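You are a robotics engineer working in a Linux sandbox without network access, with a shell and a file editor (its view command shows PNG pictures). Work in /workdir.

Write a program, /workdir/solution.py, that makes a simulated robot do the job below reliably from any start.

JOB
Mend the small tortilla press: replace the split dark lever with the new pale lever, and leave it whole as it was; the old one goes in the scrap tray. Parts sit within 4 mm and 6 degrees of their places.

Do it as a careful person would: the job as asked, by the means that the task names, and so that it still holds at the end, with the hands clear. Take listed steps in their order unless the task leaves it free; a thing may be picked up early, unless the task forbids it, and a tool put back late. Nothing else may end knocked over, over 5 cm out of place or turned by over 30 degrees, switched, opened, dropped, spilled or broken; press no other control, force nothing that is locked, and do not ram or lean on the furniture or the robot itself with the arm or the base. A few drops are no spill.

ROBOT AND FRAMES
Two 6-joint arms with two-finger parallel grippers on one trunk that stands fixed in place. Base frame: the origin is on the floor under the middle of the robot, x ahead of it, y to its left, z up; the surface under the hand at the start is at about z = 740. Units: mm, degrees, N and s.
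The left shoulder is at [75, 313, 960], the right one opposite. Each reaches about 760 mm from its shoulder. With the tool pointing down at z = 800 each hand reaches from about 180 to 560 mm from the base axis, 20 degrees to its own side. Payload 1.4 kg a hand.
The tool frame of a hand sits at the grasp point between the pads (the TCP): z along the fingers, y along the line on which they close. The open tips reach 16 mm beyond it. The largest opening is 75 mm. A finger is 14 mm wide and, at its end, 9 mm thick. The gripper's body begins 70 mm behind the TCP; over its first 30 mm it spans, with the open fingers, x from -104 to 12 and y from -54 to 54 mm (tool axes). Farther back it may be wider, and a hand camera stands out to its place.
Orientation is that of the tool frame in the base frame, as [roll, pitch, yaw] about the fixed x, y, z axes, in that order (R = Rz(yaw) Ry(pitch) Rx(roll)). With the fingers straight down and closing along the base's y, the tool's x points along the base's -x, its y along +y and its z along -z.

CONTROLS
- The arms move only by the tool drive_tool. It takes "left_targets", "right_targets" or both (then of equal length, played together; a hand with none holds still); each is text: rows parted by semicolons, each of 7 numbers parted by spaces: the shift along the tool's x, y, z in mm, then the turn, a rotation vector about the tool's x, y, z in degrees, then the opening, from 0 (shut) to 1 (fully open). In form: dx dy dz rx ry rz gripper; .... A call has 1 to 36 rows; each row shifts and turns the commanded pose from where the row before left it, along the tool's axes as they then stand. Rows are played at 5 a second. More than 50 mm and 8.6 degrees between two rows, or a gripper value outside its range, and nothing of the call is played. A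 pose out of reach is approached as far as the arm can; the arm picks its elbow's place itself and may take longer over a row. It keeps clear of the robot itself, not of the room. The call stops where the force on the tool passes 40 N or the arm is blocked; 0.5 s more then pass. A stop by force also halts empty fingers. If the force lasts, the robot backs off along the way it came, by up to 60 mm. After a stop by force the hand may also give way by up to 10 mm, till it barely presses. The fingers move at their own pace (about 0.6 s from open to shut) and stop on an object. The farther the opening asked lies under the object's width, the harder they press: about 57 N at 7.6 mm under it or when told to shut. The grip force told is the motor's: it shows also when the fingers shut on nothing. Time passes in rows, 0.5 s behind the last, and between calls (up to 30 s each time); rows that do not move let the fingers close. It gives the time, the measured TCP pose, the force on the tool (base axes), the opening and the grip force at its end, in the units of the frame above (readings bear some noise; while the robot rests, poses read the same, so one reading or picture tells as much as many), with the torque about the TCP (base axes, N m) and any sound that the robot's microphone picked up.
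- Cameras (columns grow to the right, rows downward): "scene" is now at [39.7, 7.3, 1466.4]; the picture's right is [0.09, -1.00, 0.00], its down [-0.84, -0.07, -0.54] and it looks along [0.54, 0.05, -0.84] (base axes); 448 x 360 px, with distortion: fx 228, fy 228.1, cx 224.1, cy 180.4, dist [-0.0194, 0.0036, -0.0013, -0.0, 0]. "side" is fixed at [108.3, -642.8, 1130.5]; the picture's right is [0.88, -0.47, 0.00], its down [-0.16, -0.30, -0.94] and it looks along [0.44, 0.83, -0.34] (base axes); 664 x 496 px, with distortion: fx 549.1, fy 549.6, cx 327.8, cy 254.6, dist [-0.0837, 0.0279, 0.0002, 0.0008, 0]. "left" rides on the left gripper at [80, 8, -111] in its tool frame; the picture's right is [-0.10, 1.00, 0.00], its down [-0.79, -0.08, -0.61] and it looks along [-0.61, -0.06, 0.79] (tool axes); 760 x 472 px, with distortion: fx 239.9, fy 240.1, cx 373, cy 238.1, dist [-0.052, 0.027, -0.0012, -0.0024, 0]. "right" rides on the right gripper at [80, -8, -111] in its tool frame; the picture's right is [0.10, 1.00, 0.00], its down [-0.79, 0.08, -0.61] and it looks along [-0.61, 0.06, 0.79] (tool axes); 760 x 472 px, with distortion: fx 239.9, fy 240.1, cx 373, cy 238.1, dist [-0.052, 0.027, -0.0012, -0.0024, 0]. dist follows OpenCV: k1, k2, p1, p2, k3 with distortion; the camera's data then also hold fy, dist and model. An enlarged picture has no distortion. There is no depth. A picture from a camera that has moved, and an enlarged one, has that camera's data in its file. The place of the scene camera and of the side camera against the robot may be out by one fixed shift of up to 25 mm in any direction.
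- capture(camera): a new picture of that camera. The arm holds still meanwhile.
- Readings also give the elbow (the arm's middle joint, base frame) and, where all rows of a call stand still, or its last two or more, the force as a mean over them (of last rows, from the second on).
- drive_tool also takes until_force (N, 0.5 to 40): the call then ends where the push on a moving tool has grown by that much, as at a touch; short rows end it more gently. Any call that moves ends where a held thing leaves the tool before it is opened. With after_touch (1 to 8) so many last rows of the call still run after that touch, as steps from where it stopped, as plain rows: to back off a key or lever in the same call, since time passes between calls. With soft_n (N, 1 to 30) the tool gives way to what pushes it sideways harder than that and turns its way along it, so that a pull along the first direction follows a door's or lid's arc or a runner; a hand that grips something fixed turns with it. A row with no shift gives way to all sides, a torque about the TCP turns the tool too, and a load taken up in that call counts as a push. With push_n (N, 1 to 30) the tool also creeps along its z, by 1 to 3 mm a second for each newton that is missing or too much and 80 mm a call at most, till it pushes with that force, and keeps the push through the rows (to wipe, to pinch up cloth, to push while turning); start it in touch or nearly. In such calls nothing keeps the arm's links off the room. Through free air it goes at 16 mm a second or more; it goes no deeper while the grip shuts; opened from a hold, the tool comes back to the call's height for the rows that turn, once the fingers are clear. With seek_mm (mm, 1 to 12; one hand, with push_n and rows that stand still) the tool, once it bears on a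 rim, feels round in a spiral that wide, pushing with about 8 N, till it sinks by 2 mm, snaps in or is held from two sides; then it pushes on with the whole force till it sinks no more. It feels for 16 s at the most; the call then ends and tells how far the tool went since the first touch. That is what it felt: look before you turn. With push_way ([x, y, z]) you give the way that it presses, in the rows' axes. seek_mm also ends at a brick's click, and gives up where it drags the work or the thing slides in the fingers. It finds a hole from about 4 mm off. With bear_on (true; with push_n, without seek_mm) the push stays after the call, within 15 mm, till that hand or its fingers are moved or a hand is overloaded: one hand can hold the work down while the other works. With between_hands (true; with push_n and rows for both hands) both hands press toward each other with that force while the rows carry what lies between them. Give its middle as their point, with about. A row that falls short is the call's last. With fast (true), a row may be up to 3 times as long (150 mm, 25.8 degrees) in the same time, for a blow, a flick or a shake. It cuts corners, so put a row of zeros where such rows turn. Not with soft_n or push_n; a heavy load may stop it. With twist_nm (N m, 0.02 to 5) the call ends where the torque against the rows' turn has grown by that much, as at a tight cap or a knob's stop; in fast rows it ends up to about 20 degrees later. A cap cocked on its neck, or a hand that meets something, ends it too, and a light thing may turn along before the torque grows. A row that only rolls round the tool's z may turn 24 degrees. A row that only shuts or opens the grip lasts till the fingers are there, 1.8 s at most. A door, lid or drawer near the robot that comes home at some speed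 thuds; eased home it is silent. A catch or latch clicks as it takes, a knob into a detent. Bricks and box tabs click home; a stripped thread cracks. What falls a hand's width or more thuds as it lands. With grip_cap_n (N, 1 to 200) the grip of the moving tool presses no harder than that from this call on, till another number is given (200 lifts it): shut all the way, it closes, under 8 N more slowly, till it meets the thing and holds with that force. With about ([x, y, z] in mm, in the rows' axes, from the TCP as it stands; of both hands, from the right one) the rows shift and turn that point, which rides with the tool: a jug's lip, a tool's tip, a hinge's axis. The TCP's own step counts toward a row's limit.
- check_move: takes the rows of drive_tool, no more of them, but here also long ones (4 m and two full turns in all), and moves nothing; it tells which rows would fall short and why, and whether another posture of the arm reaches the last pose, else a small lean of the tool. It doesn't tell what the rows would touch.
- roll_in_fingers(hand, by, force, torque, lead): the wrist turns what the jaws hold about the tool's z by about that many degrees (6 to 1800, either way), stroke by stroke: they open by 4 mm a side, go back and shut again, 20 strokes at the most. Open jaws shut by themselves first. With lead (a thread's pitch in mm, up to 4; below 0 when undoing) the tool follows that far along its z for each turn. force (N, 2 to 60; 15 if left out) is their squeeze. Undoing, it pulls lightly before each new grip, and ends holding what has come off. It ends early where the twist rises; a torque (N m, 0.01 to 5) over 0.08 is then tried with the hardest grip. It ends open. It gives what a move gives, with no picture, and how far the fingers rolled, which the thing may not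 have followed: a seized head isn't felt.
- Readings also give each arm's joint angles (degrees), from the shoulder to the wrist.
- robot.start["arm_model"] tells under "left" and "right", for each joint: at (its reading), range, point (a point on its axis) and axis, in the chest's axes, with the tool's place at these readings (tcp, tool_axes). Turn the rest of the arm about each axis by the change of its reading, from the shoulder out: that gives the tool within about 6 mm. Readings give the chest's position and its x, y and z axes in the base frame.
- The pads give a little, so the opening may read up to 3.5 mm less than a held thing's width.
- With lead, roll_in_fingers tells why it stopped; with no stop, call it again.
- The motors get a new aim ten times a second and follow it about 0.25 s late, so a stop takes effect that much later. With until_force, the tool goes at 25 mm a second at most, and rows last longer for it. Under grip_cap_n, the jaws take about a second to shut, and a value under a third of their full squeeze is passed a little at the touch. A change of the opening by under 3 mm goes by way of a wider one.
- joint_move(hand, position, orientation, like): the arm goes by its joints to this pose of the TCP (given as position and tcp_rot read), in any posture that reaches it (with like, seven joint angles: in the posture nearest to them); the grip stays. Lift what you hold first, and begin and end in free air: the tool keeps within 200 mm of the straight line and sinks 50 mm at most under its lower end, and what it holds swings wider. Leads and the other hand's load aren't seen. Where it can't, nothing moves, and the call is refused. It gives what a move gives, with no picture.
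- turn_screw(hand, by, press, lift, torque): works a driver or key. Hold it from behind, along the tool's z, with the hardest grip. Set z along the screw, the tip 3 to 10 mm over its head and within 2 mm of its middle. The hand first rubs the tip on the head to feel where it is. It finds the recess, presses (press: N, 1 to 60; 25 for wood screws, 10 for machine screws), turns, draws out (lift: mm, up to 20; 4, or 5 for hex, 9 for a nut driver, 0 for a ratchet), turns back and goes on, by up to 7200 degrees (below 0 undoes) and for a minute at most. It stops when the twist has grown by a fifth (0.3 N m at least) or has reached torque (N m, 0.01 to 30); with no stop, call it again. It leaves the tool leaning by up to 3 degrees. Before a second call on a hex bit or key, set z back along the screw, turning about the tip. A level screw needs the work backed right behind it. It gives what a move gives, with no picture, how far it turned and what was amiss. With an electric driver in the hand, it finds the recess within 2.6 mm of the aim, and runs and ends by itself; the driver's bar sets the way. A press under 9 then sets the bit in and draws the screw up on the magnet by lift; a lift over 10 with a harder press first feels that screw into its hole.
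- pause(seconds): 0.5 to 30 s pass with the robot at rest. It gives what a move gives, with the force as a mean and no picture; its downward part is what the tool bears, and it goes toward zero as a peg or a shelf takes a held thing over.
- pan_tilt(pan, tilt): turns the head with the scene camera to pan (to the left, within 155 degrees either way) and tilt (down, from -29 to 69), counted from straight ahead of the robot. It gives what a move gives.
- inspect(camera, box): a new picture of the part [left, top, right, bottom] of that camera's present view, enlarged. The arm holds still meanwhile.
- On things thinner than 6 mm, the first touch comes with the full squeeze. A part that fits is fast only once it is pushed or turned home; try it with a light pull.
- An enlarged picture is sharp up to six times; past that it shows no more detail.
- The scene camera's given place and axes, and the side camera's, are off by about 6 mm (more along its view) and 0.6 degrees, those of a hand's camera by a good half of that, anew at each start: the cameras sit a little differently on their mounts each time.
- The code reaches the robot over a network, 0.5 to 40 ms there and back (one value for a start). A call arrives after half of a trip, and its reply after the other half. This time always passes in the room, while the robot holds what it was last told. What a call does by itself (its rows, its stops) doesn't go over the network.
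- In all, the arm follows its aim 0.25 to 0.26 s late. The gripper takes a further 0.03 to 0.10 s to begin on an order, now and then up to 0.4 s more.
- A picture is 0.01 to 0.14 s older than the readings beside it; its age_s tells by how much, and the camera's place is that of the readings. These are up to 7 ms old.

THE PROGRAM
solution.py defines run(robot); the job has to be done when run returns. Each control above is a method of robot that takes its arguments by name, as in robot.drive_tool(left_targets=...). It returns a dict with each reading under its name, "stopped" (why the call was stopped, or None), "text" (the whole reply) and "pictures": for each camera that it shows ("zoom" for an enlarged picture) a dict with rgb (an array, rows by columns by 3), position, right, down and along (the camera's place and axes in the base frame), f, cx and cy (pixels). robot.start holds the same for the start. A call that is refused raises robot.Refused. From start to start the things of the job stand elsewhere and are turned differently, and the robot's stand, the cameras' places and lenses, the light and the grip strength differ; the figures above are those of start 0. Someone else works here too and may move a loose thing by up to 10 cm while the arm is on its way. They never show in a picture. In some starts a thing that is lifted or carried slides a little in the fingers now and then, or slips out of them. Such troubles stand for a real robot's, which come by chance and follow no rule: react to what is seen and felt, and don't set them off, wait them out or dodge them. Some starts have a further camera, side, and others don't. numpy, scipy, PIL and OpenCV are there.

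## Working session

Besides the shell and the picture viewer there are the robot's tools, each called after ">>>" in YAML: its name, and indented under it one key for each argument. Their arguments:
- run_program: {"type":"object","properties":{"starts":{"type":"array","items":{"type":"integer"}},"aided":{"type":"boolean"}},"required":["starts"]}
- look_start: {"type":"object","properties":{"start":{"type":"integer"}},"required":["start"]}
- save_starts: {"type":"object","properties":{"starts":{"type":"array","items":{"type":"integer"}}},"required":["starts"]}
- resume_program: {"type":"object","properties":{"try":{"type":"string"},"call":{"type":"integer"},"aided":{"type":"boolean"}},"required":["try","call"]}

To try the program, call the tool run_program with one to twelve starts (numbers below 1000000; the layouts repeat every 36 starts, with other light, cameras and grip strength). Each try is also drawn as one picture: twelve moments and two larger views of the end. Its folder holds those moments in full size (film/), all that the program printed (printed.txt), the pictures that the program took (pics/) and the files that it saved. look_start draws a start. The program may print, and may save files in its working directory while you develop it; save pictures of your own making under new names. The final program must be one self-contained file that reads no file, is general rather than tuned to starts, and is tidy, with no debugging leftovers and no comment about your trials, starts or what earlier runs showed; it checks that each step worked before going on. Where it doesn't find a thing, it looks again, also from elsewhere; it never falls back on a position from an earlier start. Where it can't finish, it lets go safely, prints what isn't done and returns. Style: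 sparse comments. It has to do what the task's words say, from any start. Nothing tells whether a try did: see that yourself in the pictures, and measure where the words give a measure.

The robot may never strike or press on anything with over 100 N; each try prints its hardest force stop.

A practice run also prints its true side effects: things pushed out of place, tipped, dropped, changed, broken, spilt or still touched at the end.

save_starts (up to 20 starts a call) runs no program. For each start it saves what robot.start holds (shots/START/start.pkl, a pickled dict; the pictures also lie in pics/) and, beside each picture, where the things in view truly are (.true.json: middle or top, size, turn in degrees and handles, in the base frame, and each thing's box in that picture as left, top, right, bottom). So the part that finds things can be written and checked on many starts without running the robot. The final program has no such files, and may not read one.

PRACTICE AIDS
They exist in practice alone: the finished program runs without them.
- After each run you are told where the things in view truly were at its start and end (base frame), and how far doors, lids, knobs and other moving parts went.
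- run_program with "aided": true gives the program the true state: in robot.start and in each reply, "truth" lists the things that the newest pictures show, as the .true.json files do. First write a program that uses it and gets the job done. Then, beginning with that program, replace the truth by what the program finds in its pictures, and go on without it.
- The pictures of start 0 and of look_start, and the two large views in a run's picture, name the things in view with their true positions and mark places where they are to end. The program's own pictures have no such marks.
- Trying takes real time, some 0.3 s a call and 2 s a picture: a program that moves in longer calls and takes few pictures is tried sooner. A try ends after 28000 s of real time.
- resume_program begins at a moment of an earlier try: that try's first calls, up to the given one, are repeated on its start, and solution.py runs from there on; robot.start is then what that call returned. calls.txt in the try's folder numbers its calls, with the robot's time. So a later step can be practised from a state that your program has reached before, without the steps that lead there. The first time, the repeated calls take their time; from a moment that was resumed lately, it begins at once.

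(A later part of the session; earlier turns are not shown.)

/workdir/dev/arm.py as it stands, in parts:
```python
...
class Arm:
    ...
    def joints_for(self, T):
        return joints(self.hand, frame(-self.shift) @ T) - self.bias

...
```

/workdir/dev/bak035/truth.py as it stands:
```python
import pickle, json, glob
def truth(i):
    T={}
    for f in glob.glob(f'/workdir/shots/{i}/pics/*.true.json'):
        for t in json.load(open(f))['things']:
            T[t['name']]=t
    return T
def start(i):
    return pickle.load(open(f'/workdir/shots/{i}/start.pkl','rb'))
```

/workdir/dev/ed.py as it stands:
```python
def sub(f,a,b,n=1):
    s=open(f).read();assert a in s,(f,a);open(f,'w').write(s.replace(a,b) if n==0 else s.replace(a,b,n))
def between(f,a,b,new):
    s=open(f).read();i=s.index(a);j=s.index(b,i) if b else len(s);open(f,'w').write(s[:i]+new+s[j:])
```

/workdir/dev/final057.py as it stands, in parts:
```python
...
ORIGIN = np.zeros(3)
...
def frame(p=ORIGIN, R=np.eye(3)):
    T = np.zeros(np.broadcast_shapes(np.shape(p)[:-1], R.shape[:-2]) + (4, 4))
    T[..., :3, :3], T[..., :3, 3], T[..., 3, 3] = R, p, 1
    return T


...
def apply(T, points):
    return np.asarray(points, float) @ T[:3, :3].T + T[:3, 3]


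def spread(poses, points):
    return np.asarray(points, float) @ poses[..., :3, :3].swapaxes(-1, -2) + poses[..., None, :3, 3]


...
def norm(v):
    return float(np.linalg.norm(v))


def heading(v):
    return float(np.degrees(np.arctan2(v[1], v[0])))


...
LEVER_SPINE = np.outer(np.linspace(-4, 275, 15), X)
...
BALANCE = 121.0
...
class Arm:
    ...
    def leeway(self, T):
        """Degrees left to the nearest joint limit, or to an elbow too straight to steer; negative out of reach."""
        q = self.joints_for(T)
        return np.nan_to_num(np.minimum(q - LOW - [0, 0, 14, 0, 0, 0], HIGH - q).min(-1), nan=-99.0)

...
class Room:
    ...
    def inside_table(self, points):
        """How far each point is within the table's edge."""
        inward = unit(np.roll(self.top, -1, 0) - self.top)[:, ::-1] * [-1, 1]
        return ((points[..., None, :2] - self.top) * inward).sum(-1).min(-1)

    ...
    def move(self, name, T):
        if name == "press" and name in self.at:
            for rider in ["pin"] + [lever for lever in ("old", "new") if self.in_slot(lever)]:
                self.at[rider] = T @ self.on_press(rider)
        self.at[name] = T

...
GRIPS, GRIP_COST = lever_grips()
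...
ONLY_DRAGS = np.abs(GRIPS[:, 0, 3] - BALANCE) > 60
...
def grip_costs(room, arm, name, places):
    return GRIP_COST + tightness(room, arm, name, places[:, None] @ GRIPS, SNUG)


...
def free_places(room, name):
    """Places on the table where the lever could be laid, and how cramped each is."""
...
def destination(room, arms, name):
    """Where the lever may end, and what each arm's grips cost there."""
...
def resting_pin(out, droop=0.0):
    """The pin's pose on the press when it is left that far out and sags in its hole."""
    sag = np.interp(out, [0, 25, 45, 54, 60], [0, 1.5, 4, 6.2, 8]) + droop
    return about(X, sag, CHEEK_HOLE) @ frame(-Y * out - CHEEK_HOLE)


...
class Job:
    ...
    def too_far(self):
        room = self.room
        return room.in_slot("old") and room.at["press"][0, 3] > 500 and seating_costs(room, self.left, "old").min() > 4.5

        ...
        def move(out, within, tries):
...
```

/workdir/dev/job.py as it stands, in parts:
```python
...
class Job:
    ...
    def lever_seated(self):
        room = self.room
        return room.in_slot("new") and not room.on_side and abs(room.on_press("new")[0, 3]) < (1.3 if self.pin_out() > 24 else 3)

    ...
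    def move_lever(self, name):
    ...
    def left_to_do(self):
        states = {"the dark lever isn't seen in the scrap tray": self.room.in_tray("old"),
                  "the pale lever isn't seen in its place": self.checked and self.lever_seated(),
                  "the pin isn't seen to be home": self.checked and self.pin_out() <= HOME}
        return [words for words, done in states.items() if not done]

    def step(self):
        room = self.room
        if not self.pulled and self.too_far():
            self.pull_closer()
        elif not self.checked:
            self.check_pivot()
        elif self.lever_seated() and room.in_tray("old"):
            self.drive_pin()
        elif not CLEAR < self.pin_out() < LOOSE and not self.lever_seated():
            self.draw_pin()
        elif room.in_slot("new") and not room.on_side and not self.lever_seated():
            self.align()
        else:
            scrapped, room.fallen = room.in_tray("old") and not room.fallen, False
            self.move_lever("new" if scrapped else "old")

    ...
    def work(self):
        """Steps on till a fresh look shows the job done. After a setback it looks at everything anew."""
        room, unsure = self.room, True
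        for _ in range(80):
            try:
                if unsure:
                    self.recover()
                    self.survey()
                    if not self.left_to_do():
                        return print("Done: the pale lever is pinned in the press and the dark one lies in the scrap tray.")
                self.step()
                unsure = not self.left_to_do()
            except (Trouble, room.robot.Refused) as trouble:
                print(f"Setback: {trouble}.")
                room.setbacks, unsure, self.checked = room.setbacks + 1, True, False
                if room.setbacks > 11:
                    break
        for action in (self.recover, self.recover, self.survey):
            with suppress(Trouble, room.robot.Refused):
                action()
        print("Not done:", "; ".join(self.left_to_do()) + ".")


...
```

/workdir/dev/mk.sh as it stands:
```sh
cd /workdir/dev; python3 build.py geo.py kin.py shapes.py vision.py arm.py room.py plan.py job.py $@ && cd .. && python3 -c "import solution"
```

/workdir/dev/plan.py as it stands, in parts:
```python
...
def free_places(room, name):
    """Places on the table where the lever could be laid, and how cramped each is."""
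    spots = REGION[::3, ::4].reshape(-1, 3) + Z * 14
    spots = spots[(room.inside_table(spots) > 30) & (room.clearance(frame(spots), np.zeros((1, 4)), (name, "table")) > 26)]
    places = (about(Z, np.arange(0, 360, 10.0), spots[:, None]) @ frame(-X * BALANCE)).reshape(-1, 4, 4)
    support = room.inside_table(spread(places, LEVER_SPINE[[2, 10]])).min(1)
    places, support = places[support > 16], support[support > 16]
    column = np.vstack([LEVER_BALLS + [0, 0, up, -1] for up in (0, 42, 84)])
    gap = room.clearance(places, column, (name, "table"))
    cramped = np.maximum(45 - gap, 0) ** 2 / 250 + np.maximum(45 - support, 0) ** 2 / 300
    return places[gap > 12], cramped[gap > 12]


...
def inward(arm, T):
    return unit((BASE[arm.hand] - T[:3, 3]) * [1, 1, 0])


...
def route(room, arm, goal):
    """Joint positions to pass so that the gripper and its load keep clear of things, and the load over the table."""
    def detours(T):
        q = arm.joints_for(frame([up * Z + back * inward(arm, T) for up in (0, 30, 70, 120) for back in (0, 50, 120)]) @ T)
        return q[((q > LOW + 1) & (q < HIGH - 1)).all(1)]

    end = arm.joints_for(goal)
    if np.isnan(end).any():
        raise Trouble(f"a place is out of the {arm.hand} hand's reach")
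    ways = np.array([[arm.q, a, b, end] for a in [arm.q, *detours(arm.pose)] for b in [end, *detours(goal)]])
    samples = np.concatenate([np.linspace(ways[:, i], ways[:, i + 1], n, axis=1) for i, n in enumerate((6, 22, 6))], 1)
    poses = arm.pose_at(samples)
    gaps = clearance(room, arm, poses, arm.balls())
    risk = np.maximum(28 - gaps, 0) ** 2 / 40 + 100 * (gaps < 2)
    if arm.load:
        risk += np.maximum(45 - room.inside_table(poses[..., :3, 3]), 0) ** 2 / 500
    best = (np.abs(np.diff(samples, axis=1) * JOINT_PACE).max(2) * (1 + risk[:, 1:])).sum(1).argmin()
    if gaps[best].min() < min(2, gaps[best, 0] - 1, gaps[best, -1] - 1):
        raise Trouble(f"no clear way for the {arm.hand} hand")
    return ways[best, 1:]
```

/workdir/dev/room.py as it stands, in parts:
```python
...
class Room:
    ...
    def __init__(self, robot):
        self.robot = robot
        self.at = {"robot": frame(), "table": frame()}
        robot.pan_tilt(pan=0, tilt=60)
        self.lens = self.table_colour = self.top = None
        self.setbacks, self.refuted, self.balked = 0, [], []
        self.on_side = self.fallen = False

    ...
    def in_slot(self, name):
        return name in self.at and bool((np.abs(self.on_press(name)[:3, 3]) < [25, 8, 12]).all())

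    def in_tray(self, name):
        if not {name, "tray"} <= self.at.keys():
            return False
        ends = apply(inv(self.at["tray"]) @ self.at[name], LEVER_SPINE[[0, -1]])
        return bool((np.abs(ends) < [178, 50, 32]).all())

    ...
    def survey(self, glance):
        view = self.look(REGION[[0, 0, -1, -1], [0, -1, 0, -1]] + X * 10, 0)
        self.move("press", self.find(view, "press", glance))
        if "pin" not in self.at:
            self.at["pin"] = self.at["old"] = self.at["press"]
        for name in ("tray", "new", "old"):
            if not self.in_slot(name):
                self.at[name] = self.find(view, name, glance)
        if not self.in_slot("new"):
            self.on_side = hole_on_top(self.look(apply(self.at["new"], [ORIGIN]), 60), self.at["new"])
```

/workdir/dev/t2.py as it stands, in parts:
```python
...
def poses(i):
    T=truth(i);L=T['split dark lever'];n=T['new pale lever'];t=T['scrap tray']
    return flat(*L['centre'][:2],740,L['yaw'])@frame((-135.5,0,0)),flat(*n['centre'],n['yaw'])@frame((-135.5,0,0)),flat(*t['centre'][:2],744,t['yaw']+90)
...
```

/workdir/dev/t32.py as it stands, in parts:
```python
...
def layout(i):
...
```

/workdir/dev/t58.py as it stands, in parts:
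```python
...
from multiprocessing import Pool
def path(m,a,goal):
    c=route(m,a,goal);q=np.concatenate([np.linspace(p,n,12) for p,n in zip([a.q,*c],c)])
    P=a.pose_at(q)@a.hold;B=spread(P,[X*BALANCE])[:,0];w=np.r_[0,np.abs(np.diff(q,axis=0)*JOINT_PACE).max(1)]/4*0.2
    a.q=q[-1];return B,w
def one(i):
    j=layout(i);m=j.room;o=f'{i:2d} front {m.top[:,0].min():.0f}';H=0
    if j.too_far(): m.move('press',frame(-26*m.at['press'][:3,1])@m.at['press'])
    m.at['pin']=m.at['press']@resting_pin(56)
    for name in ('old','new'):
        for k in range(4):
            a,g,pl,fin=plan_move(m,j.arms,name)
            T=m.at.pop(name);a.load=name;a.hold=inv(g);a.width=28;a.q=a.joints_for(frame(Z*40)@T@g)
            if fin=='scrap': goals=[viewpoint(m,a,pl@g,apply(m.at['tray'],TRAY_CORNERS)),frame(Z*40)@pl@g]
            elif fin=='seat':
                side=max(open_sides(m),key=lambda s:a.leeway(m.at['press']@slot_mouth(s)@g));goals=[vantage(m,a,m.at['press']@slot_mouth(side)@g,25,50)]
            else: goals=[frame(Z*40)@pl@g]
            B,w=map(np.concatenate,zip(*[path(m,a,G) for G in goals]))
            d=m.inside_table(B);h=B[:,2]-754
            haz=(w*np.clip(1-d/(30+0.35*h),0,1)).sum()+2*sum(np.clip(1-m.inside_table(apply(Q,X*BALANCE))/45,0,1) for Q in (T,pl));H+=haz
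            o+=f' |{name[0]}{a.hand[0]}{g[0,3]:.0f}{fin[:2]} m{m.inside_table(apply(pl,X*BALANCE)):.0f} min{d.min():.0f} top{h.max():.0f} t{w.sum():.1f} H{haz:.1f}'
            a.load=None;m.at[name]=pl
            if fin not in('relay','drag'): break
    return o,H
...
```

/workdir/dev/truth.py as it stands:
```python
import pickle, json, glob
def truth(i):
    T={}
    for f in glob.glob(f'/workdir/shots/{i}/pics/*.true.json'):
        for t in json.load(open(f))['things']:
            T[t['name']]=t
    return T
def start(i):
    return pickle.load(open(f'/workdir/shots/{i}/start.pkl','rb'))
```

```bash
cd /workdir/dev; cat > t59.py <<'E'
from t32 import *
import sys
from multiprocessing import Pool
def one(i):
    j=layout(i);m=j.room;o=f'{i:2d} front {m.top[:,0].min():.0f} press {apply(m.at["press"],X*120)[:2].round()} {heading(m.at["press"][:,0]):.0f}';name='old';arms=j.arms
    if j.too_far(): m.move('press',frame(-26*m.at['press'][:3,1])@m.at['press'])
    m.at['pin']=m.at['press']@resting_pin(56)
    take=np.array([grip_costs(m,a,name,m.at[name][None]) for a in arms]);goals,give=destination(m,arms,name);c=take+give
    for k in (0,1):
        p,g=np.unravel_index(c[k].argmin(),c[k].shape);G=GRIPS[g];a=arms[k]
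        o+=f' | {a.hand[0]} {c[k].min():.1f}'
        if np.isfinite(c[k].min()): o+=f' x{G[0,3]:.0f} p{np.degrees(np.arccos(-G[2,2])):.0f} lee {a.leeway(m.at[name]@G):.0f} {a.leeway(goals[p]@G):.0f}'
    stops,cramped=free_places(m,name);there=np.array([grip_costs(m,a,name,stops) for a in arms])
    onward=(there+give.min(1,keepdims=True)).min((0,2));way=np.linalg.norm(spread(stops,LEVER_SPINE)-apply(m.at[name],LEVER_SPINE),axis=2).mean(1)
    cost=np.where(ONLY_DRAGS,np.inf,take+there+(onward+cramped+way/300+2)[:,None]).min((0,2));mar=m.inside_table(apply(stops@frame(X*BALANCE),ORIGIN)) if 0 else m.inside_table(spread(stops,[X*BALANCE])[:,0])
    o+=' || '+' '.join(f'>{d}:{cost[mar>=d].min():.1f}' for d in (0,45,60,80,110) if (mar>=d).any())
    b=np.where(mar>=80,cost,np.inf).argmin();o+=f' {apply(stops[b],X*BALANCE)[:2].round()} {heading(stops[b][:,0]):.0f} cr{cramped[b]:.1f}'
    return o
if __name__=='__main__':
    for o in Pool(2).map(one,list(map(int,sys.argv[1:])) or [i for i in range(36) if i!=30]): print(o)
E
time python3 t59.py 1 3 5 6 9 10 11 13 15 17 18 21 24 27 28 31 33
```

```text
 1 front 280 press [535. 128.] -54 | l inf | r inf || >0:6.7 >45:8.6 >60:8.8 >80:8.8 >110:inf [375.  60.] -40 cr3.4
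 3 front 230 press [448. 192.] -112 | l 6.0 x80 p30 lee 12 16 | r 6.2 x160 p40 lee 28 49 || >0:5.6 >45:5.6 >60:7.5 >80:10.1 >110:13.9 [315. 320.] 70 cr1.0
 5 front 330 press [521.  61.] -65 | l inf | r inf || >0:12.9 >45:12.9 >60:inf >80:inf >110:inf [ 375. -140.] -110 cr5.9
 6 front 290 press [487. 201.] -93 | l 6.7 x62 p40 lee 24 19 | r inf || >0:6.3 >45:9.2 >60:14.4 >80:14.4 >110:14.6 [630. 340.] -50 cr3.2
 9 front 280 press [486.  53.] -79 | l inf | r 9.8 x160 p40 lee 14 52 || >0:8.0 >45:8.6 >60:13.2 >80:33.0 >110:inf [390. 220.] 10 cr3.0
10 front 275 press [553. 179.] -60 | l inf | r inf || >0:5.5 >45:6.3 >60:6.3 >80:6.3 >110:7.3 [360. 140.] -60 cr0.5
11 front 265 press [467.   4.] -56 | l inf | r inf || >0:8.5 >45:9.3 >60:11.0 >80:11.0 >110:18.0 [ 360. -120.] -30 cr5.8
13 front 270 press [515.  55.] -72 | l inf | r inf || >0:6.4 >45:6.8 >60:6.8 >80:10.6 >110:11.0 [360.  20.] -60 cr1.6
15 front 285 press [509. 167.] -112 | l inf | r inf || >0:5.7 >45:5.9 >60:8.6 >80:10.1 >110:23.1 [375.   0.] -150 cr4.7
17 front 285 press [471. 147.] -78 | l inf | r inf || >0:19.8 >45:inf >60:inf >80:inf >110:inf [330. 100.] 110 cr6.2
18 front 280 press [519.  71.] -50 | l inf | r inf || >0:8.0 >45:8.0 >60:8.0 >80:8.5 >110:inf [375. 220.] 40 cr0.8
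21 front 230 press [490.  92.] -42 | l inf | r inf || >0:6.6 >45:6.8 >60:7.2 >80:7.9 >110:9.1 [315. 220.] 50 cr1.0
24 front 295 press [569. 196.] -101 | l inf | r inf || >0:5.8 >45:5.8 >60:5.8 >80:6.3 >110:6.3 [465.  20.] -10 cr0.4
27 front 245 press [528. 181.] -83 | l inf | r inf || >0:5.1 >45:5.1 >60:5.1 >80:5.1 >110:5.1 [360. 140.] -70 cr0.0
28 front 290 press [477.  66.] -72 | l inf | r 8.7 x160 p40 lee 16 49 || >0:7.7 >45:8.5 >60:11.8 >80:11.8 >110:11.8 [ 420. -120.] 0 cr4.1
31 front 235 press [501. 138.] -74 | l inf | r inf || >0:5.3 >45:5.3 >60:5.3 >80:6.1 >110:6.6 [330. 120.] -60 cr0.8
33 front 205 press [409.  77.] -62 | l inf | r inf || >0:10.0 >45:27.0 >60:27.0 >80:27.0 >110:27.0 [ 330. -180.] 0 cr4.0
real	0m19.245s
user	0m31.657s
sys	0m3.046s
```

```bash
cd /workdir/dev; mkdir -p bak057; cp geo.py kin.py shapes.py vision.py arm.py room.py plan.py job.py bak057/; cat > /tmp/p1.py <<'E'
import sys; sys.path.insert(0,'/workdir/dev')
from ed import *
sub('plan.py','''    cramped = np.maximum(45 - gap, 0) ** 2 / 250 + np.maximum(45 - support, 0) ** 2 / 300
''','''    brink = np.maximum(75 - room.inside_table(spread(places, [X * BALANCE])[:, 0]), 0)
    cramped = np.maximum(45 - gap, 0) ** 2 / 250 + np.maximum(45 - support, 0) ** 2 / 300 + brink / 20
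''')
sub('plan.py','''        q = arm.joints_for(frame([up * Z + back * inward(arm, T) for up in (0, 30, 70, 120) for back in (0, 50, 120)]) @ T)
''','''        q = arm.joints_for(frame([up * Z + back * inward(arm, T) for up in (0, 30, 70, 120) for back in backs]) @ T)
''')
sub('plan.py','''    end = arm.joints_for(goal)
    if np.isnan(end)''','''    end, backs = arm.joints_for(goal), (-45, 0, 50, 120) if arm.load else (0, 50, 120)
    if np.isnan(end)''')
sub('plan.py','''np.maximum(45 - room.inside_table(poses[..., :3, 3]), 0) ** 2 / 500''','''np.maximum(65 - room.inside_table(poses[..., :3, 3]), 0) ** 2 / 500''')
E
python3 /tmp/p1.py; sed -i 's/a.q=q\[-1\];return B,w/G=clearance(m,a,a.pose_at(q),a.balls());GAP.append(G[6:-6].min());a.q=q[-1];return B,w/; s/^def path/GAP=[]\ndef path/; s/ H{haz:.1f}/ H{haz:.1f} g{min(GAP[-len(goals):]):.0f}/' t58.py; time python3 t58.py
```

```text
 0 front 235 |or160sc m92 min52 top194 t6.6 H0.0 g22 |nr120re m170 min170 top40 t1.0 H0.0 g37 |nl62se m214 min170 top137 t2.2 H0.0 g30
 1 front 280 |ol120re m35 min35 top194 t4.0 H0.8 g25 |or120sc m95 min35 top160 t6.0 H1.0 g22 |nl62se m237 min208 top167 t2.4 H0.0 g23
 2 front 180 |or120sc m96 min96 top154 t6.5 H0.0 g22 |nr120re m180 min123 top42 t1.1 H0.0 g14 |nl62se m140 min153 top167 t6.2 H0.0 g28
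 3 front 230 |ol80sc m94 min94 top154 t8.2 H0.0 g22 |nl62se m217 min193 top167 t5.1 H0.0 g24
 4 front 210 |or160sc m96 min96 top194 t8.6 H0.0 g25 |nl62se m180 min134 top167 t5.4 H0.0 g25
 5 front 330 |ol120re m50 min50 top194 t4.6 H0.4 g35 |or62sc m97 min50 top160 t6.0 H0.0 g22 |nr120re m120 min120 top42 t1.7 H0.0 g38 |nl62se m192 min120 top167 t2.6 H0.0 g21
 6 front 290 |ol62sc m96 min94 top244 t7.8 H0.0 g27 |nl62se m197 min223 top167 t4.2 H0.0 g36
 7 front 195 |or120sc m93 min91 top154 t4.6 H0.0 g22 |nr120re m195 min187 top40 t0.6 H0.0 g17 |nl62se m195 min195 top167 t4.2 H0.0 g25
 8 front 275 |ol62sc m123 min123 top154 t5.2 H0.0 g25 |nr120re m115 min80 top160 t6.6 H0.0 g39 |nl62se m158 min115 top167 t2.9 H0.0 g29
 9 front 280 |or160sc m95 min95 top194 t7.3 H0.0 g27 |nr120re m125 min125 top42 t1.8 H0.0 g36 |nl62se m206 min125 top167 t3.6 H0.0 g25
10 front 275 |ol120re m85 min85 top194 t4.1 H0.0 g26 |or120sc m94 min54 top89 t6.2 H0.0 g22 |nl62se m190 min189 top167 t2.8 H0.0 g30
11 front 265 |ol120re m35 min35 top244 t3.5 H0.6 g21 |or120sc m95 min35 top110 t5.6 H0.8 g22 |nr120re m155 min155 top42 t1.8 H0.0 g38 |nl62se m203 min155 top167 t2.8 H0.0 g24
12 front 185 |or120sc m99 min97 top194 t5.3 H0.0 g22 |nr62se m174 min135 top137 t2.1 H0.0 g27
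13 front 270 |ol120re m75 min75 top194 t3.6 H0.0 g29 |or120sc m96 min55 top160 t6.2 H0.0 g22 |nr120re m90 min52 top160 t4.5 H0.2 g23 |nl62se m201 min90 top160 t2.8 H0.0 g20
14 front 180 |or120sc m93 min91 top194 t5.8 H0.0 g22 |nl62se m236 min207 top167 t3.4 H0.0 g27
15 front 285 |ol120re m60 min60 top194 t7.6 H0.3 g30 |or120sc m96 min56 top133 t6.2 H0.1 g20 |nl62se m194 min196 top137 t4.9 H0.0 g20
16 front 225 |ol62sc m98 min96 top194 t7.0 H0.0 g24 |nr120re m165 min165 top42 t2.2 H0.0 g38 |nl62se m173 min130 top137 t2.7 H0.0 g26
17 front 285 |ol62re m45 min20 top244 t6.5 H2.4 g28 |or80sc m95 min45 top160 t5.1 H0.4 g22 |nl62se m186 min175 top167 t3.3 H0.0 g25
18 front 280 |ol120re m80 min80 top244 t5.2 H0.0 g26 |or120sc m92 min55 top160 t6.1 H0.1 g27 |nr120re m140 min140 top42 t1.7 H0.0 g30 |nl62se m240 min140 top167 t3.7 H0.0 g31
19 front 180 |or120sc m93 min88 top194 t8.6 H0.0 g22 |nl62se m192 min56 top167 t2.4 H0.0 g14
20 front 190 |or160sc m96 min96 top194 t8.2 H0.0 g22 |nl120re m185 min185 top40 t1.3 H0.0 g36 |nl62se m155 min101 top151 t6.5 H0.0 g38
21 front 230 |ol120re m70 min70 top167 t5.4 H0.1 g25 |or120sc m94 min48 top160 t6.5 H0.2 g22 |nl62se m214 min204 top167 t2.9 H0.0 g25
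22 front 320 |or160sc m94 min53 top194 t5.7 H0.0 g22 |nr120re m85 min85 top115 t5.3 H0.0 g34 |nl62se m212 min85 top137 t2.4 H0.0 g24
23 front 245 |ol62sc m96 min95 top154 t6.9 H0.0 g25 |nl62se m196 min181 top167 t4.3 H0.0 g33
24 front 295 |ol120re m170 min165 top194 t5.0 H0.0 g32 |or120sc m99 min58 top89 t4.1 H0.0 g22 |nr120re m170 min170 top40 t0.7 H0.0 g38 |nl62se m174 min170 top137 t2.2 H0.0 g30
25 front 285 |ol62sc m97 min96 top194 t5.8 H0.0 g27 |nl62se m207 min157 top167 t2.9 H0.0 g24
26 front 210 |or120sc m101 min101 top194 t5.7 H0.0 g22 |nr120re m270 min190 top70 t2.0 H0.0 g30 |nl62se m197 min109 top171 t6.6 H0.0 g25
27 front 245 |ol120re m115 min115 top194 t3.8 H0.0 g32 |or120sc m95 min53 top110 t6.3 H0.0 g21 |nl62se m180 min187 top167 t4.1 H0.0 g36
28 front 290 |or160sc m97 min96 top194 t7.5 H0.0 g27 |nr120re m130 min130 top42 t1.8 H0.0 g38 |nl62se m187 min130 top167 t3.0 H0.0 g29
29 front 230 |ol62sc m99 min97 top154 t5.5 H0.0 g25 |nl62se m193 min182 top167 t3.4 H0.0 g28
31 front 235 |ol120re m80 min80 top194 t4.0 H0.0 g27 |or120sc m95 min54 top160 t6.5 H0.1 g19 |nl62se m182 min185 top167 t3.8 H0.0 g28
32 front 240 |or160sc m97 min58 top194 t6.9 H0.0 g22 |nl62se m208 min188 top167 t4.8 H0.0 g35
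33 front 205 |ol120re m35 min35 top154 t3.2 H0.6 g24 |or120sc m97 min35 top110 t5.4 H0.8 g16 |nl62se m204 min215 top167 t3.6 H0.0 g30
34 front 195 |or120sc m94 min91 top194 t5.8 H0.0 g22 |nr120re m195 min180 top40 t0.4 H0.0 g28 |nl62se m226 min195 top167 t3.7 H0.0 g26
35 front 200 |or120sc m95 min95 top154 t8.5 H0.0 g25 |nl62se m161 min136 top167 t4.2 H0.0 g25
9.207158781515542
real	2m24.787s
user	3m54.043s
sys	0m20.346s
```

```bash
cd /workdir/dev; cat > /tmp/p2.py <<'E'
import sys; sys.path.insert(0,'/workdir/dev')
from ed import *
sub('room.py','self.on_side = self.fallen = False','self.on_side = self.fallen = self.lost = False')
sub('room.py','''        for name in ("tray", "new", "old"):
            if not self.in_slot(name):''','''        for name in ("tray", "new") if self.lost else ("tray", "new", "old"):
            if not self.in_slot(name):''')
sub('job.py','''        elif self.lever_seated() and room.in_tray("old"):''','''        elif self.lever_seated() and (room.in_tray("old") or room.lost):''')
sub('job.py','''self.move_lever("new" if scrapped else "old")''','''self.move_lever("new" if scrapped or room.lost else "old")''')
sub('job.py','''                unsure = not self.left_to_do()
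''','''                unsure = not self.left_to_do()
                if room.lost and len(self.left_to_do()) == 1:
                    break
''')
sub('job.py','''                if room.setbacks > 11:
                    break
''','''                if room.setbacks == 12 and not (room.in_slot("old") or room.in_tray("old")):
                    print("The dark lever is given up; mending the press all the same.")
                    room.lost = True
                    room.at.pop("old", None)
                if room.setbacks > (16 if room.lost else 11):
                    break
''')
E
python3 /tmp/p2.py; sh mk.sh dbg.py; grep -n '"old"' /workdir/solution.py | cut -c1-170
```

```text
219:BODIES = {"press": PRESS, "old": LEVER, "new": LEVER, "pin": PIN, "tray": TRAY,
235:COLOURS = {"table": (0, -0.04, -0.25), "new": (-0.07, -0.41, 0.1), "old": (-0.02, -0.52, -0.65),
721:WORDS = {"press": "press", "tray": "scrap tray", "old": "dark lever", "new": "pale lever", "pin": "pin"}
722:HEIGHT = {"press": TABLE + PIVOT_HEIGHT, "tray": TABLE, "old": TABLE + 14, "new": TABLE + 14}
776:            for rider in ["pin"] + [lever for lever in ("old", "new") if self.in_slot(lever)]:
791:        view.confine("old", np.insert(self.top, 2, TABLE, 1))  # the floor is as dark as that lever
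816:        on_pale = name == "old" and self.at["new"][2, 3] < HEIGHT["new"] + 5
830:        others = {"old": guess, "pin": guess} if name == "press" else {"press": self.at["press"]}
882:            self.at["pin"] = self.at["old"] = self.at["press"]
883:        for name in ("tray", "new") if self.lost else ("tray", "new", "old"):
939:    gaps = np.array([room.clearance(T, gripper_balls(width), ("old", "new", "pin", "table")) for width in widths])
996:    gaps = room.clearance(mouths, LEVER_BALLS, ("press", "pin", "old", "new", "table"))
1017:    if name == "old":
1060:    last = "scrap" if name == "old" else "turn" if room.on_side else "seat"
1230:                    T, share = locate(view, "press", T, offsets, [20, 20, 20, 5, 5, 5], {"old": T, "pin": T}, count)
1305:        for name in filter(room.in_slot, ("old", "new")):
1318:        return room.in_slot("old") and room.at["press"][0, 3] > 500 and seating_costs(room, self.left, "old").min() > 4.5
1373:        room_left = np.minimum(arm.leeway(tools), clearance(room, arm, tools, arm.balls(), ("press", "pin", "old", "new")))
1658:        states = {"the dark lever isn't seen in the scrap tray": self.room.in_tray("old"),
1669:        elif self.lever_seated() and (room.in_tray("old") or room.lost):
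1676:            scrapped, room.fallen = room.in_tray("old") and not room.fallen, False
1677:            self.move_lever("new" if scrapped or room.lost else "old")
1685:                self.room.fallen, arm.load = arm.load == "old", None
1710:                if room.setbacks == 12 and not (room.in_slot("old") or room.in_tray("old")):
1713:                    room.at.pop("old", None)
```

>>> run_program:
  starts: [288,291,258,259,261,262,265,267,270,273,274,280]
  aided: true

```text
start 288: the program ran to its end; ended at 444 s after 247 calls; force stops 0; side effects: none; picture: runs/058_start288/film.png
truly, at the start (base frame, mm): small tortilla press middle [483.0, 148.0, 798.0], turned -110.0 degrees; new pale lever middle [479.0, -69.0, 754.0], turned -178.0 degrees; red-knobbed pivot pin middle [517.0, 264.0, 838.0], turned -111.0 degrees; split dark lever middle [477.0, 134.0, 838.0], turned -110.0 degrees; mend tray top [462.0, -200.0, 744.0], turned -90.0 degrees; small tortilla press lid middle [484.0, 156.0, 797.0], turned to -0.0 degrees (shut 0.0, open 105.0); scrap tray middle [462.0, -200.0, 757.0], turned -90.0 degrees
truly, at the end (base frame, mm): small tortilla press middle [483.0, 148.0, 798.0], turned -110.0 degrees; new pale lever middle [478.0, 134.0, 838.0], turned -110.0 degrees; red-knobbed pivot pin middle [517.0, 264.0, 838.0], turned -110.0 degrees; split dark lever middle [464.0, -202.0, 758.0], turned 180.0 degrees; mend tray top [462.0, -200.0, 744.0], turned -90.0 degrees; scrap tray middle [462.0, -200.0, 757.0], turned -90.0 degrees; small tortilla press lid middle [484.0, 156.0, 797.0], turned to -0.0 degrees (shut 0.0, open 105.0)
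truly, parts that move: small tortilla press lid turns from 0 (shut) to 105 (open) degrees: -0 at the start, -0 to -0 on the way, -0 at the end
Done: the pale lever is pinned in the press and the dark one lies in the scrap tray.

start 291: the program ran to its end; ended at 438 s after 252 calls; force stops 0; side effects: none; picture: runs/058_start291/film.png
truly, at the start (base frame, mm): small tortilla press middle [461.0, 182.0, 798.0], turned -111.0 degrees; new pale lever middle [457.0, -48.0, 754.0], turned 3.0 degrees; red-knobbed pivot pin middle [496.0, 297.0, 838.0], turned -111.0 degrees; split dark lever middle [455.0, 167.0, 838.0], turned -111.0 degrees; mend tray top [462.0, -150.0, 744.0], turned -90.0 degrees; scrap tray middle [462.0, -150.0, 757.0], turned -90.0 degrees; small tortilla press lid middle [462.0, 190.0, 797.0], turned to -0.0 degrees (shut 0.0, open 105.0)
truly, at the end (base frame, mm): small tortilla press middle [461.0, 182.0, 798.0], turned -111.0 degrees; new pale lever middle [453.0, 168.0, 838.0], turned -112.0 degrees; red-knobbed pivot pin middle [497.0, 296.0, 838.0], turned -111.0 degrees; split dark lever middle [462.0, -152.0, 758.0], turned 179.0 degrees; mend tray top [462.0, -150.0, 744.0], turned -90.0 degrees; small tortilla press lid middle [462.0, 190.0, 797.0], turned to -0.0 degrees (shut 0.0, open 105.0)
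truly, parts that move: small tortilla press lid turns from 0 (shut) to 105 (open) degrees: -0 at the start, -0 to -0 on the way, -0 at the end
Done: the pale lever is pinned in the press and the dark one lies in the scrap tray.

start 258: the program ran to its end; ended at 578 s after 314 calls; force stops 0; side effects: none; picture: runs/058_start258/film.png
truly, at the start (base frame, mm): small tortilla press middle [486.0, 176.0, 798.0], turned -93.0 degrees; new pale lever middle [534.0, -15.0, 754.0], turned -2.0 degrees; red-knobbed pivot pin middle [483.0, 297.0, 838.0], turned -93.0 degrees; split dark lever middle [485.0, 161.0, 838.0], turned -93.0 degrees; mend tray top [512.0, -150.0, 744.0], turned -90.0 degrees; small tortilla press lid middle [484.0, 185.0, 797.0], turned to -0.0 degrees (shut 0.0, open 105.0); scrap tray middle [512.0, -150.0, 757.0], turned -90.0 degrees
truly, at the end (base frame, mm): small tortilla press middle [486.0, 176.0, 798.0], turned -93.0 degrees; new pale lever middle [484.0, 161.0, 838.0], turned -94.0 degrees; red-knobbed pivot pin middle [484.0, 297.0, 838.0], turned -93.0 degrees; split dark lever middle [516.0, -149.0, 758.0], turned -180.0 degrees; mend tray top [512.0, -150.0, 744.0], turned -90.0 degrees; small tortilla press lid middle [484.0, 185.0, 797.0], turned to -0.0 degrees (shut 0.0, open 105.0)
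truly, parts that move: small tortilla press lid turns from 0 (shut) to 105 (open) degrees: -0 at the start, -0 to -0 on the way, -0 at the end
t156 grasp Setback: the dark lever isn't where it was.
t226 shove Setback: the dark lever had to be shoved free.
Done: the pale lever is pinned in the press and the dark one lies in the scrap tray.

start 259: the program ran to its end; ended at 375 s after 202 calls; force stops 0; side effects: none; picture: runs/058_start259/film.png
truly, at the start (base frame, mm): small tortilla press middle [397.0, 4.0, 798.0], turned -104.0 degrees; new pale lever middle [446.0, -202.0, 754.0], turned 4.0 degrees; red-knobbed pivot pin middle [418.0, 123.0, 838.0], turned -104.0 degrees; split dark lever middle [393.0, -11.0, 838.0], turned -104.0 degrees; mend tray top [412.0, -300.0, 744.0], turned -90.0 degrees; small tortilla press lid middle [397.0, 13.0, 797.0], turned to -0.0 degrees (shut 0.0, open 105.0); scrap tray middle [412.0, -300.0, 757.0], turned -90.0 degrees
truly, at the end (base frame, mm): small tortilla press middle [397.0, 4.0, 798.0], turned -104.0 degrees; new pale lever middle [393.0, -11.0, 838.0], turned -104.0 degrees; red-knobbed pivot pin middle [419.0, 123.0, 838.0], turned -104.0 degrees; split dark lever middle [412.0, -304.0, 758.0], turned -178.0 degrees; mend tray top [412.0, -299.0, 744.0], turned -90.0 degrees; scrap tray middle [412.0, -299.0, 757.0], turned -90.0 degrees
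truly, parts that move: small tortilla press lid turns from 0 (shut) to 105 (open) degrees: -0 at the start, -0 to -0 on the way, -0 at the end
Done: the pale lever is pinned in the press and the dark one lies in the scrap tray.

start 261: the program ran to its end; ended at 418 s after 235 calls; force stops 0; side effects: none; picture: runs/058_start261/film.png
truly, at the start (base frame, mm): small tortilla press middle [496.0, 57.0, 798.0], turned -80.0 degrees; new pale lever middle [536.0, -139.0, 754.0], turned 4.0 degrees; red-knobbed pivot pin middle [466.0, 174.0, 838.0], turned -80.0 degrees; split dark lever middle [499.0, 42.0, 838.0], turned -80.0 degrees; mend tray top [512.0, -250.0, 744.0], turned -90.0 degrees; small tortilla press lid middle [492.0, 65.0, 797.0], turned to -0.0 degrees (shut 0.0, open 105.0); scrap tray middle [512.0, -250.0, 757.0], turned -90.0 degrees
truly, at the end (base frame, mm): small tortilla press middle [496.0, 57.0, 798.0], turned -80.0 degrees; new pale lever middle [499.0, 42.0, 838.0], turned -80.0 degrees; red-knobbed pivot pin middle [466.0, 174.0, 838.0], turned -79.0 degrees; split dark lever middle [508.0, -250.0, 758.0], turned -180.0 degrees; mend tray top [512.0, -250.0, 744.0], turned -90.0 degrees; scrap tray middle [512.0, -250.0, 757.0], turned -90.0 degrees
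truly, parts that move: small tortilla press lid turns from 0 (shut) to 105 (open) degrees: -0 at the start, -0 to -0 on the way, -0 at the end
t170 grasp Setback: the pale lever isn't where it was.
Done: the pale lever is pinned in the press and the dark one lies in the scrap tray.

start 262: the program ran to its end; ended at 656 s after 324 calls; force stops 0; side effects: none; picture: runs/058_start262/film.png
truly, at the start (base frame, mm): small tortilla press middle [561.0, 171.0, 798.0], turned -59.0 degrees; new pale lever middle [500.0, -68.0, 754.0], turned -6.0 degrees; red-knobbed pivot pin middle [493.0, 270.0, 838.0], turned -59.0 degrees; split dark lever middle [569.0, 158.0, 838.0], turned -59.0 degrees; mend tray top [512.0, -200.0, 744.0], turned -90.0 degrees; small tortilla press lid middle [556.0, 177.0, 797.0], turned to -0.0 degrees (shut 0.0, open 105.0); scrap tray middle [512.0, -200.0, 757.0], turned -90.0 degrees
truly, at the end (base frame, mm): small tortilla press middle [561.0, 171.0, 798.0], turned -59.0 degrees; new pale lever middle [570.0, 157.0, 838.0], turned -60.0 degrees; red-knobbed pivot pin middle [493.0, 270.0, 838.0], turned -59.0 degrees; split dark lever middle [524.0, -200.0, 758.0], turned -179.0 degrees; mend tray top [512.0, -200.0, 744.0], turned -90.0 degrees; scrap tray middle [512.0, -200.0, 757.0], turned -90.0 degrees
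truly, parts that move: small tortilla press lid turns from 0 (shut) to 105 (open) degrees: -0 at the start, -0 to -0 on the way, -0 at the end
t190 scrap Setback: the scrap tray isn't where it was.
t275 scrap Setback: the scrap tray isn't where it was.
t341 grasp Setback: the dark lever isn't where it was.
Done: the pale lever is pinned in the press and the dark one lies in the scrap tray.

start 265: the program ran to its end; ended at 452 s after 245 calls; force stops 0; side effects: none; picture: runs/058_start265/film.png
truly, at the start (base frame, mm): small tortilla press middle [537.0, 56.0, 798.0], turned -72.0 degrees; new pale lever middle [511.0, -180.0, 754.0], turned 172.0 degrees; red-knobbed pivot pin middle [492.0, 168.0, 838.0], turned -72.0 degrees; split dark lever middle [542.0, 41.0, 838.0], turned -72.0 degrees; mend tray top [512.0, -300.0, 744.0], turned -90.0 degrees; small tortilla press lid middle [533.0, 63.0, 797.0], turned to -0.0 degrees (shut 0.0, open 105.0); scrap tray middle [512.0, -300.0, 757.0], turned -90.0 degrees
truly, at the end (base frame, mm): small tortilla press middle [537.0, 56.0, 798.0], turned -72.0 degrees; new pale lever middle [542.0, 41.0, 838.0], turned -73.0 degrees; red-knobbed pivot pin middle [493.0, 168.0, 838.0], turned -73.0 degrees; split dark lever middle [516.0, -300.0, 758.0], turned 180.0 degrees; mend tray top [512.0, -300.0, 744.0], turned -90.0 degrees; scrap tray middle [512.0, -300.0, 757.0], turned -90.0 degrees
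truly, parts that move: small tortilla press lid turns from 0 (shut) to 105 (open) degrees: -0 at the start, -0 to -0 on the way, -0 at the end
Done: the pale lever is pinned in the press and the dark one lies in the scrap tray.

start 267: the program ran to its end; ended at 434 s after 241 calls; force stops 0; side effects: none; picture: runs/058_start267/film.png
truly, at the start (base frame, mm): small tortilla press middle [509.0, 171.0, 798.0], turned -112.0 degrees; new pale lever middle [498.0, -50.0, 754.0], turned 5.0 degrees; red-knobbed pivot pin middle [546.0, 285.0, 838.0], turned -112.0 degrees; split dark lever middle [504.0, 156.0, 838.0], turned -112.0 degrees; mend tray top [512.0, -200.0, 744.0], turned -90.0 degrees; small tortilla press lid middle [510.0, 179.0, 797.0], turned to -0.0 degrees (shut 0.0, open 105.0); scrap tray middle [512.0, -200.0, 757.0], turned -90.0 degrees
truly, at the end (base frame, mm): small tortilla press middle [509.0, 171.0, 798.0], turned -112.0 degrees; new pale lever middle [503.0, 157.0, 838.0], turned -112.0 degrees; red-knobbed pivot pin middle [546.0, 285.0, 838.0], turned -112.0 degrees; split dark lever middle [520.0, -204.0, 758.0], turned 0.0 degrees; mend tray top [512.0, -200.0, 744.0], turned -90.0 degrees; scrap tray middle [512.0, -200.0, 757.0], turned -90.0 degrees; small tortilla press lid middle [510.0, 179.0, 797.0], turned to -0.0 degrees (shut 0.0, open 105.0)
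truly, parts that move: small tortilla press lid turns from 0 (shut) to 105 (open) degrees: -0 at the start, -0 to -0 on the way, -0 at the end
Done: the pale lever is pinned in the press and the dark one lies in the scrap tray.

start 270: the program ran to its end; ended at 434 s after 235 calls; force stops 0; side effects: none; picture: runs/058_start270/film.png
truly, at the start (base frame, mm): small tortilla press middle [533.0, 69.0, 798.0], turned -50.0 degrees; new pale lever middle [547.0, -141.0, 754.0], turned 6.0 degrees; red-knobbed pivot pin middle [449.0, 155.0, 838.0], turned -50.0 degrees; split dark lever middle [543.0, 57.0, 838.0], turned -50.0 degrees; mend tray top [512.0, -250.0, 744.0], turned -90.0 degrees; small tortilla press lid middle [526.0, 74.0, 797.0], turned to -0.0 degrees (shut 0.0, open 105.0); scrap tray middle [512.0, -250.0, 757.0], turned -90.0 degrees
truly, at the end (base frame, mm): small tortilla press middle [533.0, 69.0, 798.0], turned -50.0 degrees; new pale lever middle [542.0, 56.0, 838.0], turned -51.0 degrees; red-knobbed pivot pin middle [449.0, 155.0, 838.0], turned -50.0 degrees; split dark lever middle [509.0, -258.0, 758.0], turned -1.0 degrees; mend tray top [512.0, -250.0, 744.0], turned -90.0 degrees; scrap tray middle [512.0, -250.0, 757.0], turned -90.0 degrees
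truly, parts that move: small tortilla press lid turns from 0 (shut) to 105 (open) degrees: -0 at the start, -0 to -0 on the way, -0 at the end
Done: the pale lever is pinned in the press and the dark one lies in the scrap tray.

start 273: the program ran to its end; ended at 456 s after 251 calls; force stops 0; side effects: none; picture: runs/058_start273/film.png
truly, at the start (base frame, mm): small tortilla press middle [501.0, 98.0, 798.0], turned -42.0 degrees; new pale lever middle [513.0, -103.0, 754.0], turned 0.0 degrees; red-knobbed pivot pin middle [406.0, 173.0, 838.0], turned -42.0 degrees; split dark lever middle [512.0, 88.0, 838.0], turned -42.0 degrees; mend tray top [462.0, -250.0, 744.0], turned -90.0 degrees; small tortilla press lid middle [493.0, 102.0, 797.0], turned to -0.0 degrees (shut 0.0, open 105.0); scrap tray middle [462.0, -250.0, 757.0], turned -90.0 degrees
truly, at the end (base frame, mm): small tortilla press middle [501.0, 98.0, 798.0], turned -42.0 degrees; new pale lever middle [511.0, 87.0, 838.0], turned -43.0 degrees; red-knobbed pivot pin middle [407.0, 173.0, 838.0], turned -43.0 degrees; split dark lever middle [467.0, -250.0, 758.0], turned 1.0 degrees; mend tray top [462.0, -250.0, 744.0], turned -90.0 degrees; scrap tray middle [462.0, -250.0, 757.0], turned -90.0 degrees
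truly, parts that move: small tortilla press lid turns from 0 (shut) to 105 (open) degrees: -0 at the start, -0 to -0 on the way, -0 at the end
t232 lift Setback: the pale lever doesn't come up.
Done: the pale lever is pinned in the press and the dark one lies in the scrap tray.

start 274: the program ran to its end; ended at 439 s after 233 calls; force stops 0; side effects: none; picture: runs/058_start274/film.png
truly, at the start (base frame, mm): small tortilla press middle [519.0, 75.0, 798.0], turned -124.0 degrees; new pale lever middle [540.0, -161.0, 754.0], turned 2.0 degrees; red-knobbed pivot pin middle [579.0, 179.0, 838.0], turned -124.0 degrees; split dark lever middle [510.0, 63.0, 838.0], turned -124.0 degrees; mend tray top [512.0, -250.0, 744.0], turned -90.0 degrees; small tortilla press lid middle [522.0, 83.0, 797.0], turned to -0.0 degrees (shut 0.0, open 105.0); scrap tray middle [512.0, -250.0, 757.0], turned -90.0 degrees
truly, at the end (base frame, mm): small tortilla press middle [495.0, 89.0, 798.0], turned -125.0 degrees; new pale lever middle [487.0, 77.0, 838.0], turned -125.0 degrees; red-knobbed pivot pin middle [557.0, 192.0, 838.0], turned -125.0 degrees; split dark lever middle [515.0, -248.0, 758.0], turned 180.0 degrees; mend tray top [512.0, -250.0, 744.0], turned -90.0 degrees; scrap tray middle [512.0, -250.0, 757.0], turned -90.0 degrees
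truly, parts that move: small tortilla press lid turns from 0 (shut) to 105 (open) degrees: -0 at the start, -0 to 1.3 on the way, -0 at the end
Done: the pale lever is pinned in the press and the dark one lies in the scrap tray.

start 280: the program ran to its end; ended at 400 s after 219 calls; force stops 0; side effects: none; picture: runs/058_start280/film.png
truly, at the start (base frame, mm): small tortilla press middle [479.0, 64.0, 798.0], turned -73.0 degrees; new pale lever middle [546.0, -175.0, 754.0], turned -2.0 degrees; red-knobbed pivot pin middle [436.0, 176.0, 838.0], turned -73.0 degrees; split dark lever middle [483.0, 49.0, 838.0], turned -73.0 degrees; mend tray top [512.0, -300.0, 744.0], turned -90.0 degrees; small tortilla press lid middle [475.0, 71.0, 797.0], turned to -0.0 degrees (shut 0.0, open 105.0); scrap tray middle [512.0, -300.0, 757.0], turned -90.0 degrees
truly, at the end (base frame, mm): small tortilla press middle [479.0, 64.0, 798.0], turned -73.0 degrees; new pale lever middle [484.0, 50.0, 838.0], turned -73.0 degrees; red-knobbed pivot pin middle [436.0, 177.0, 838.0], turned -73.0 degrees; split dark lever middle [516.0, -297.0, 758.0], turned 180.0 degrees; mend tray top [512.0, -300.0, 744.0], turned -90.0 degrees; scrap tray middle [512.0, -300.0, 757.0], turned -90.0 degrees
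truly, parts that move: small tortilla press lid turns from 0 (shut) to 105 (open) degrees: -0 at the start, -0 to -0 on the way, -0 at the end
Done: the pale lever is pinned in the press and the dark one lies in the scrap tray.
```

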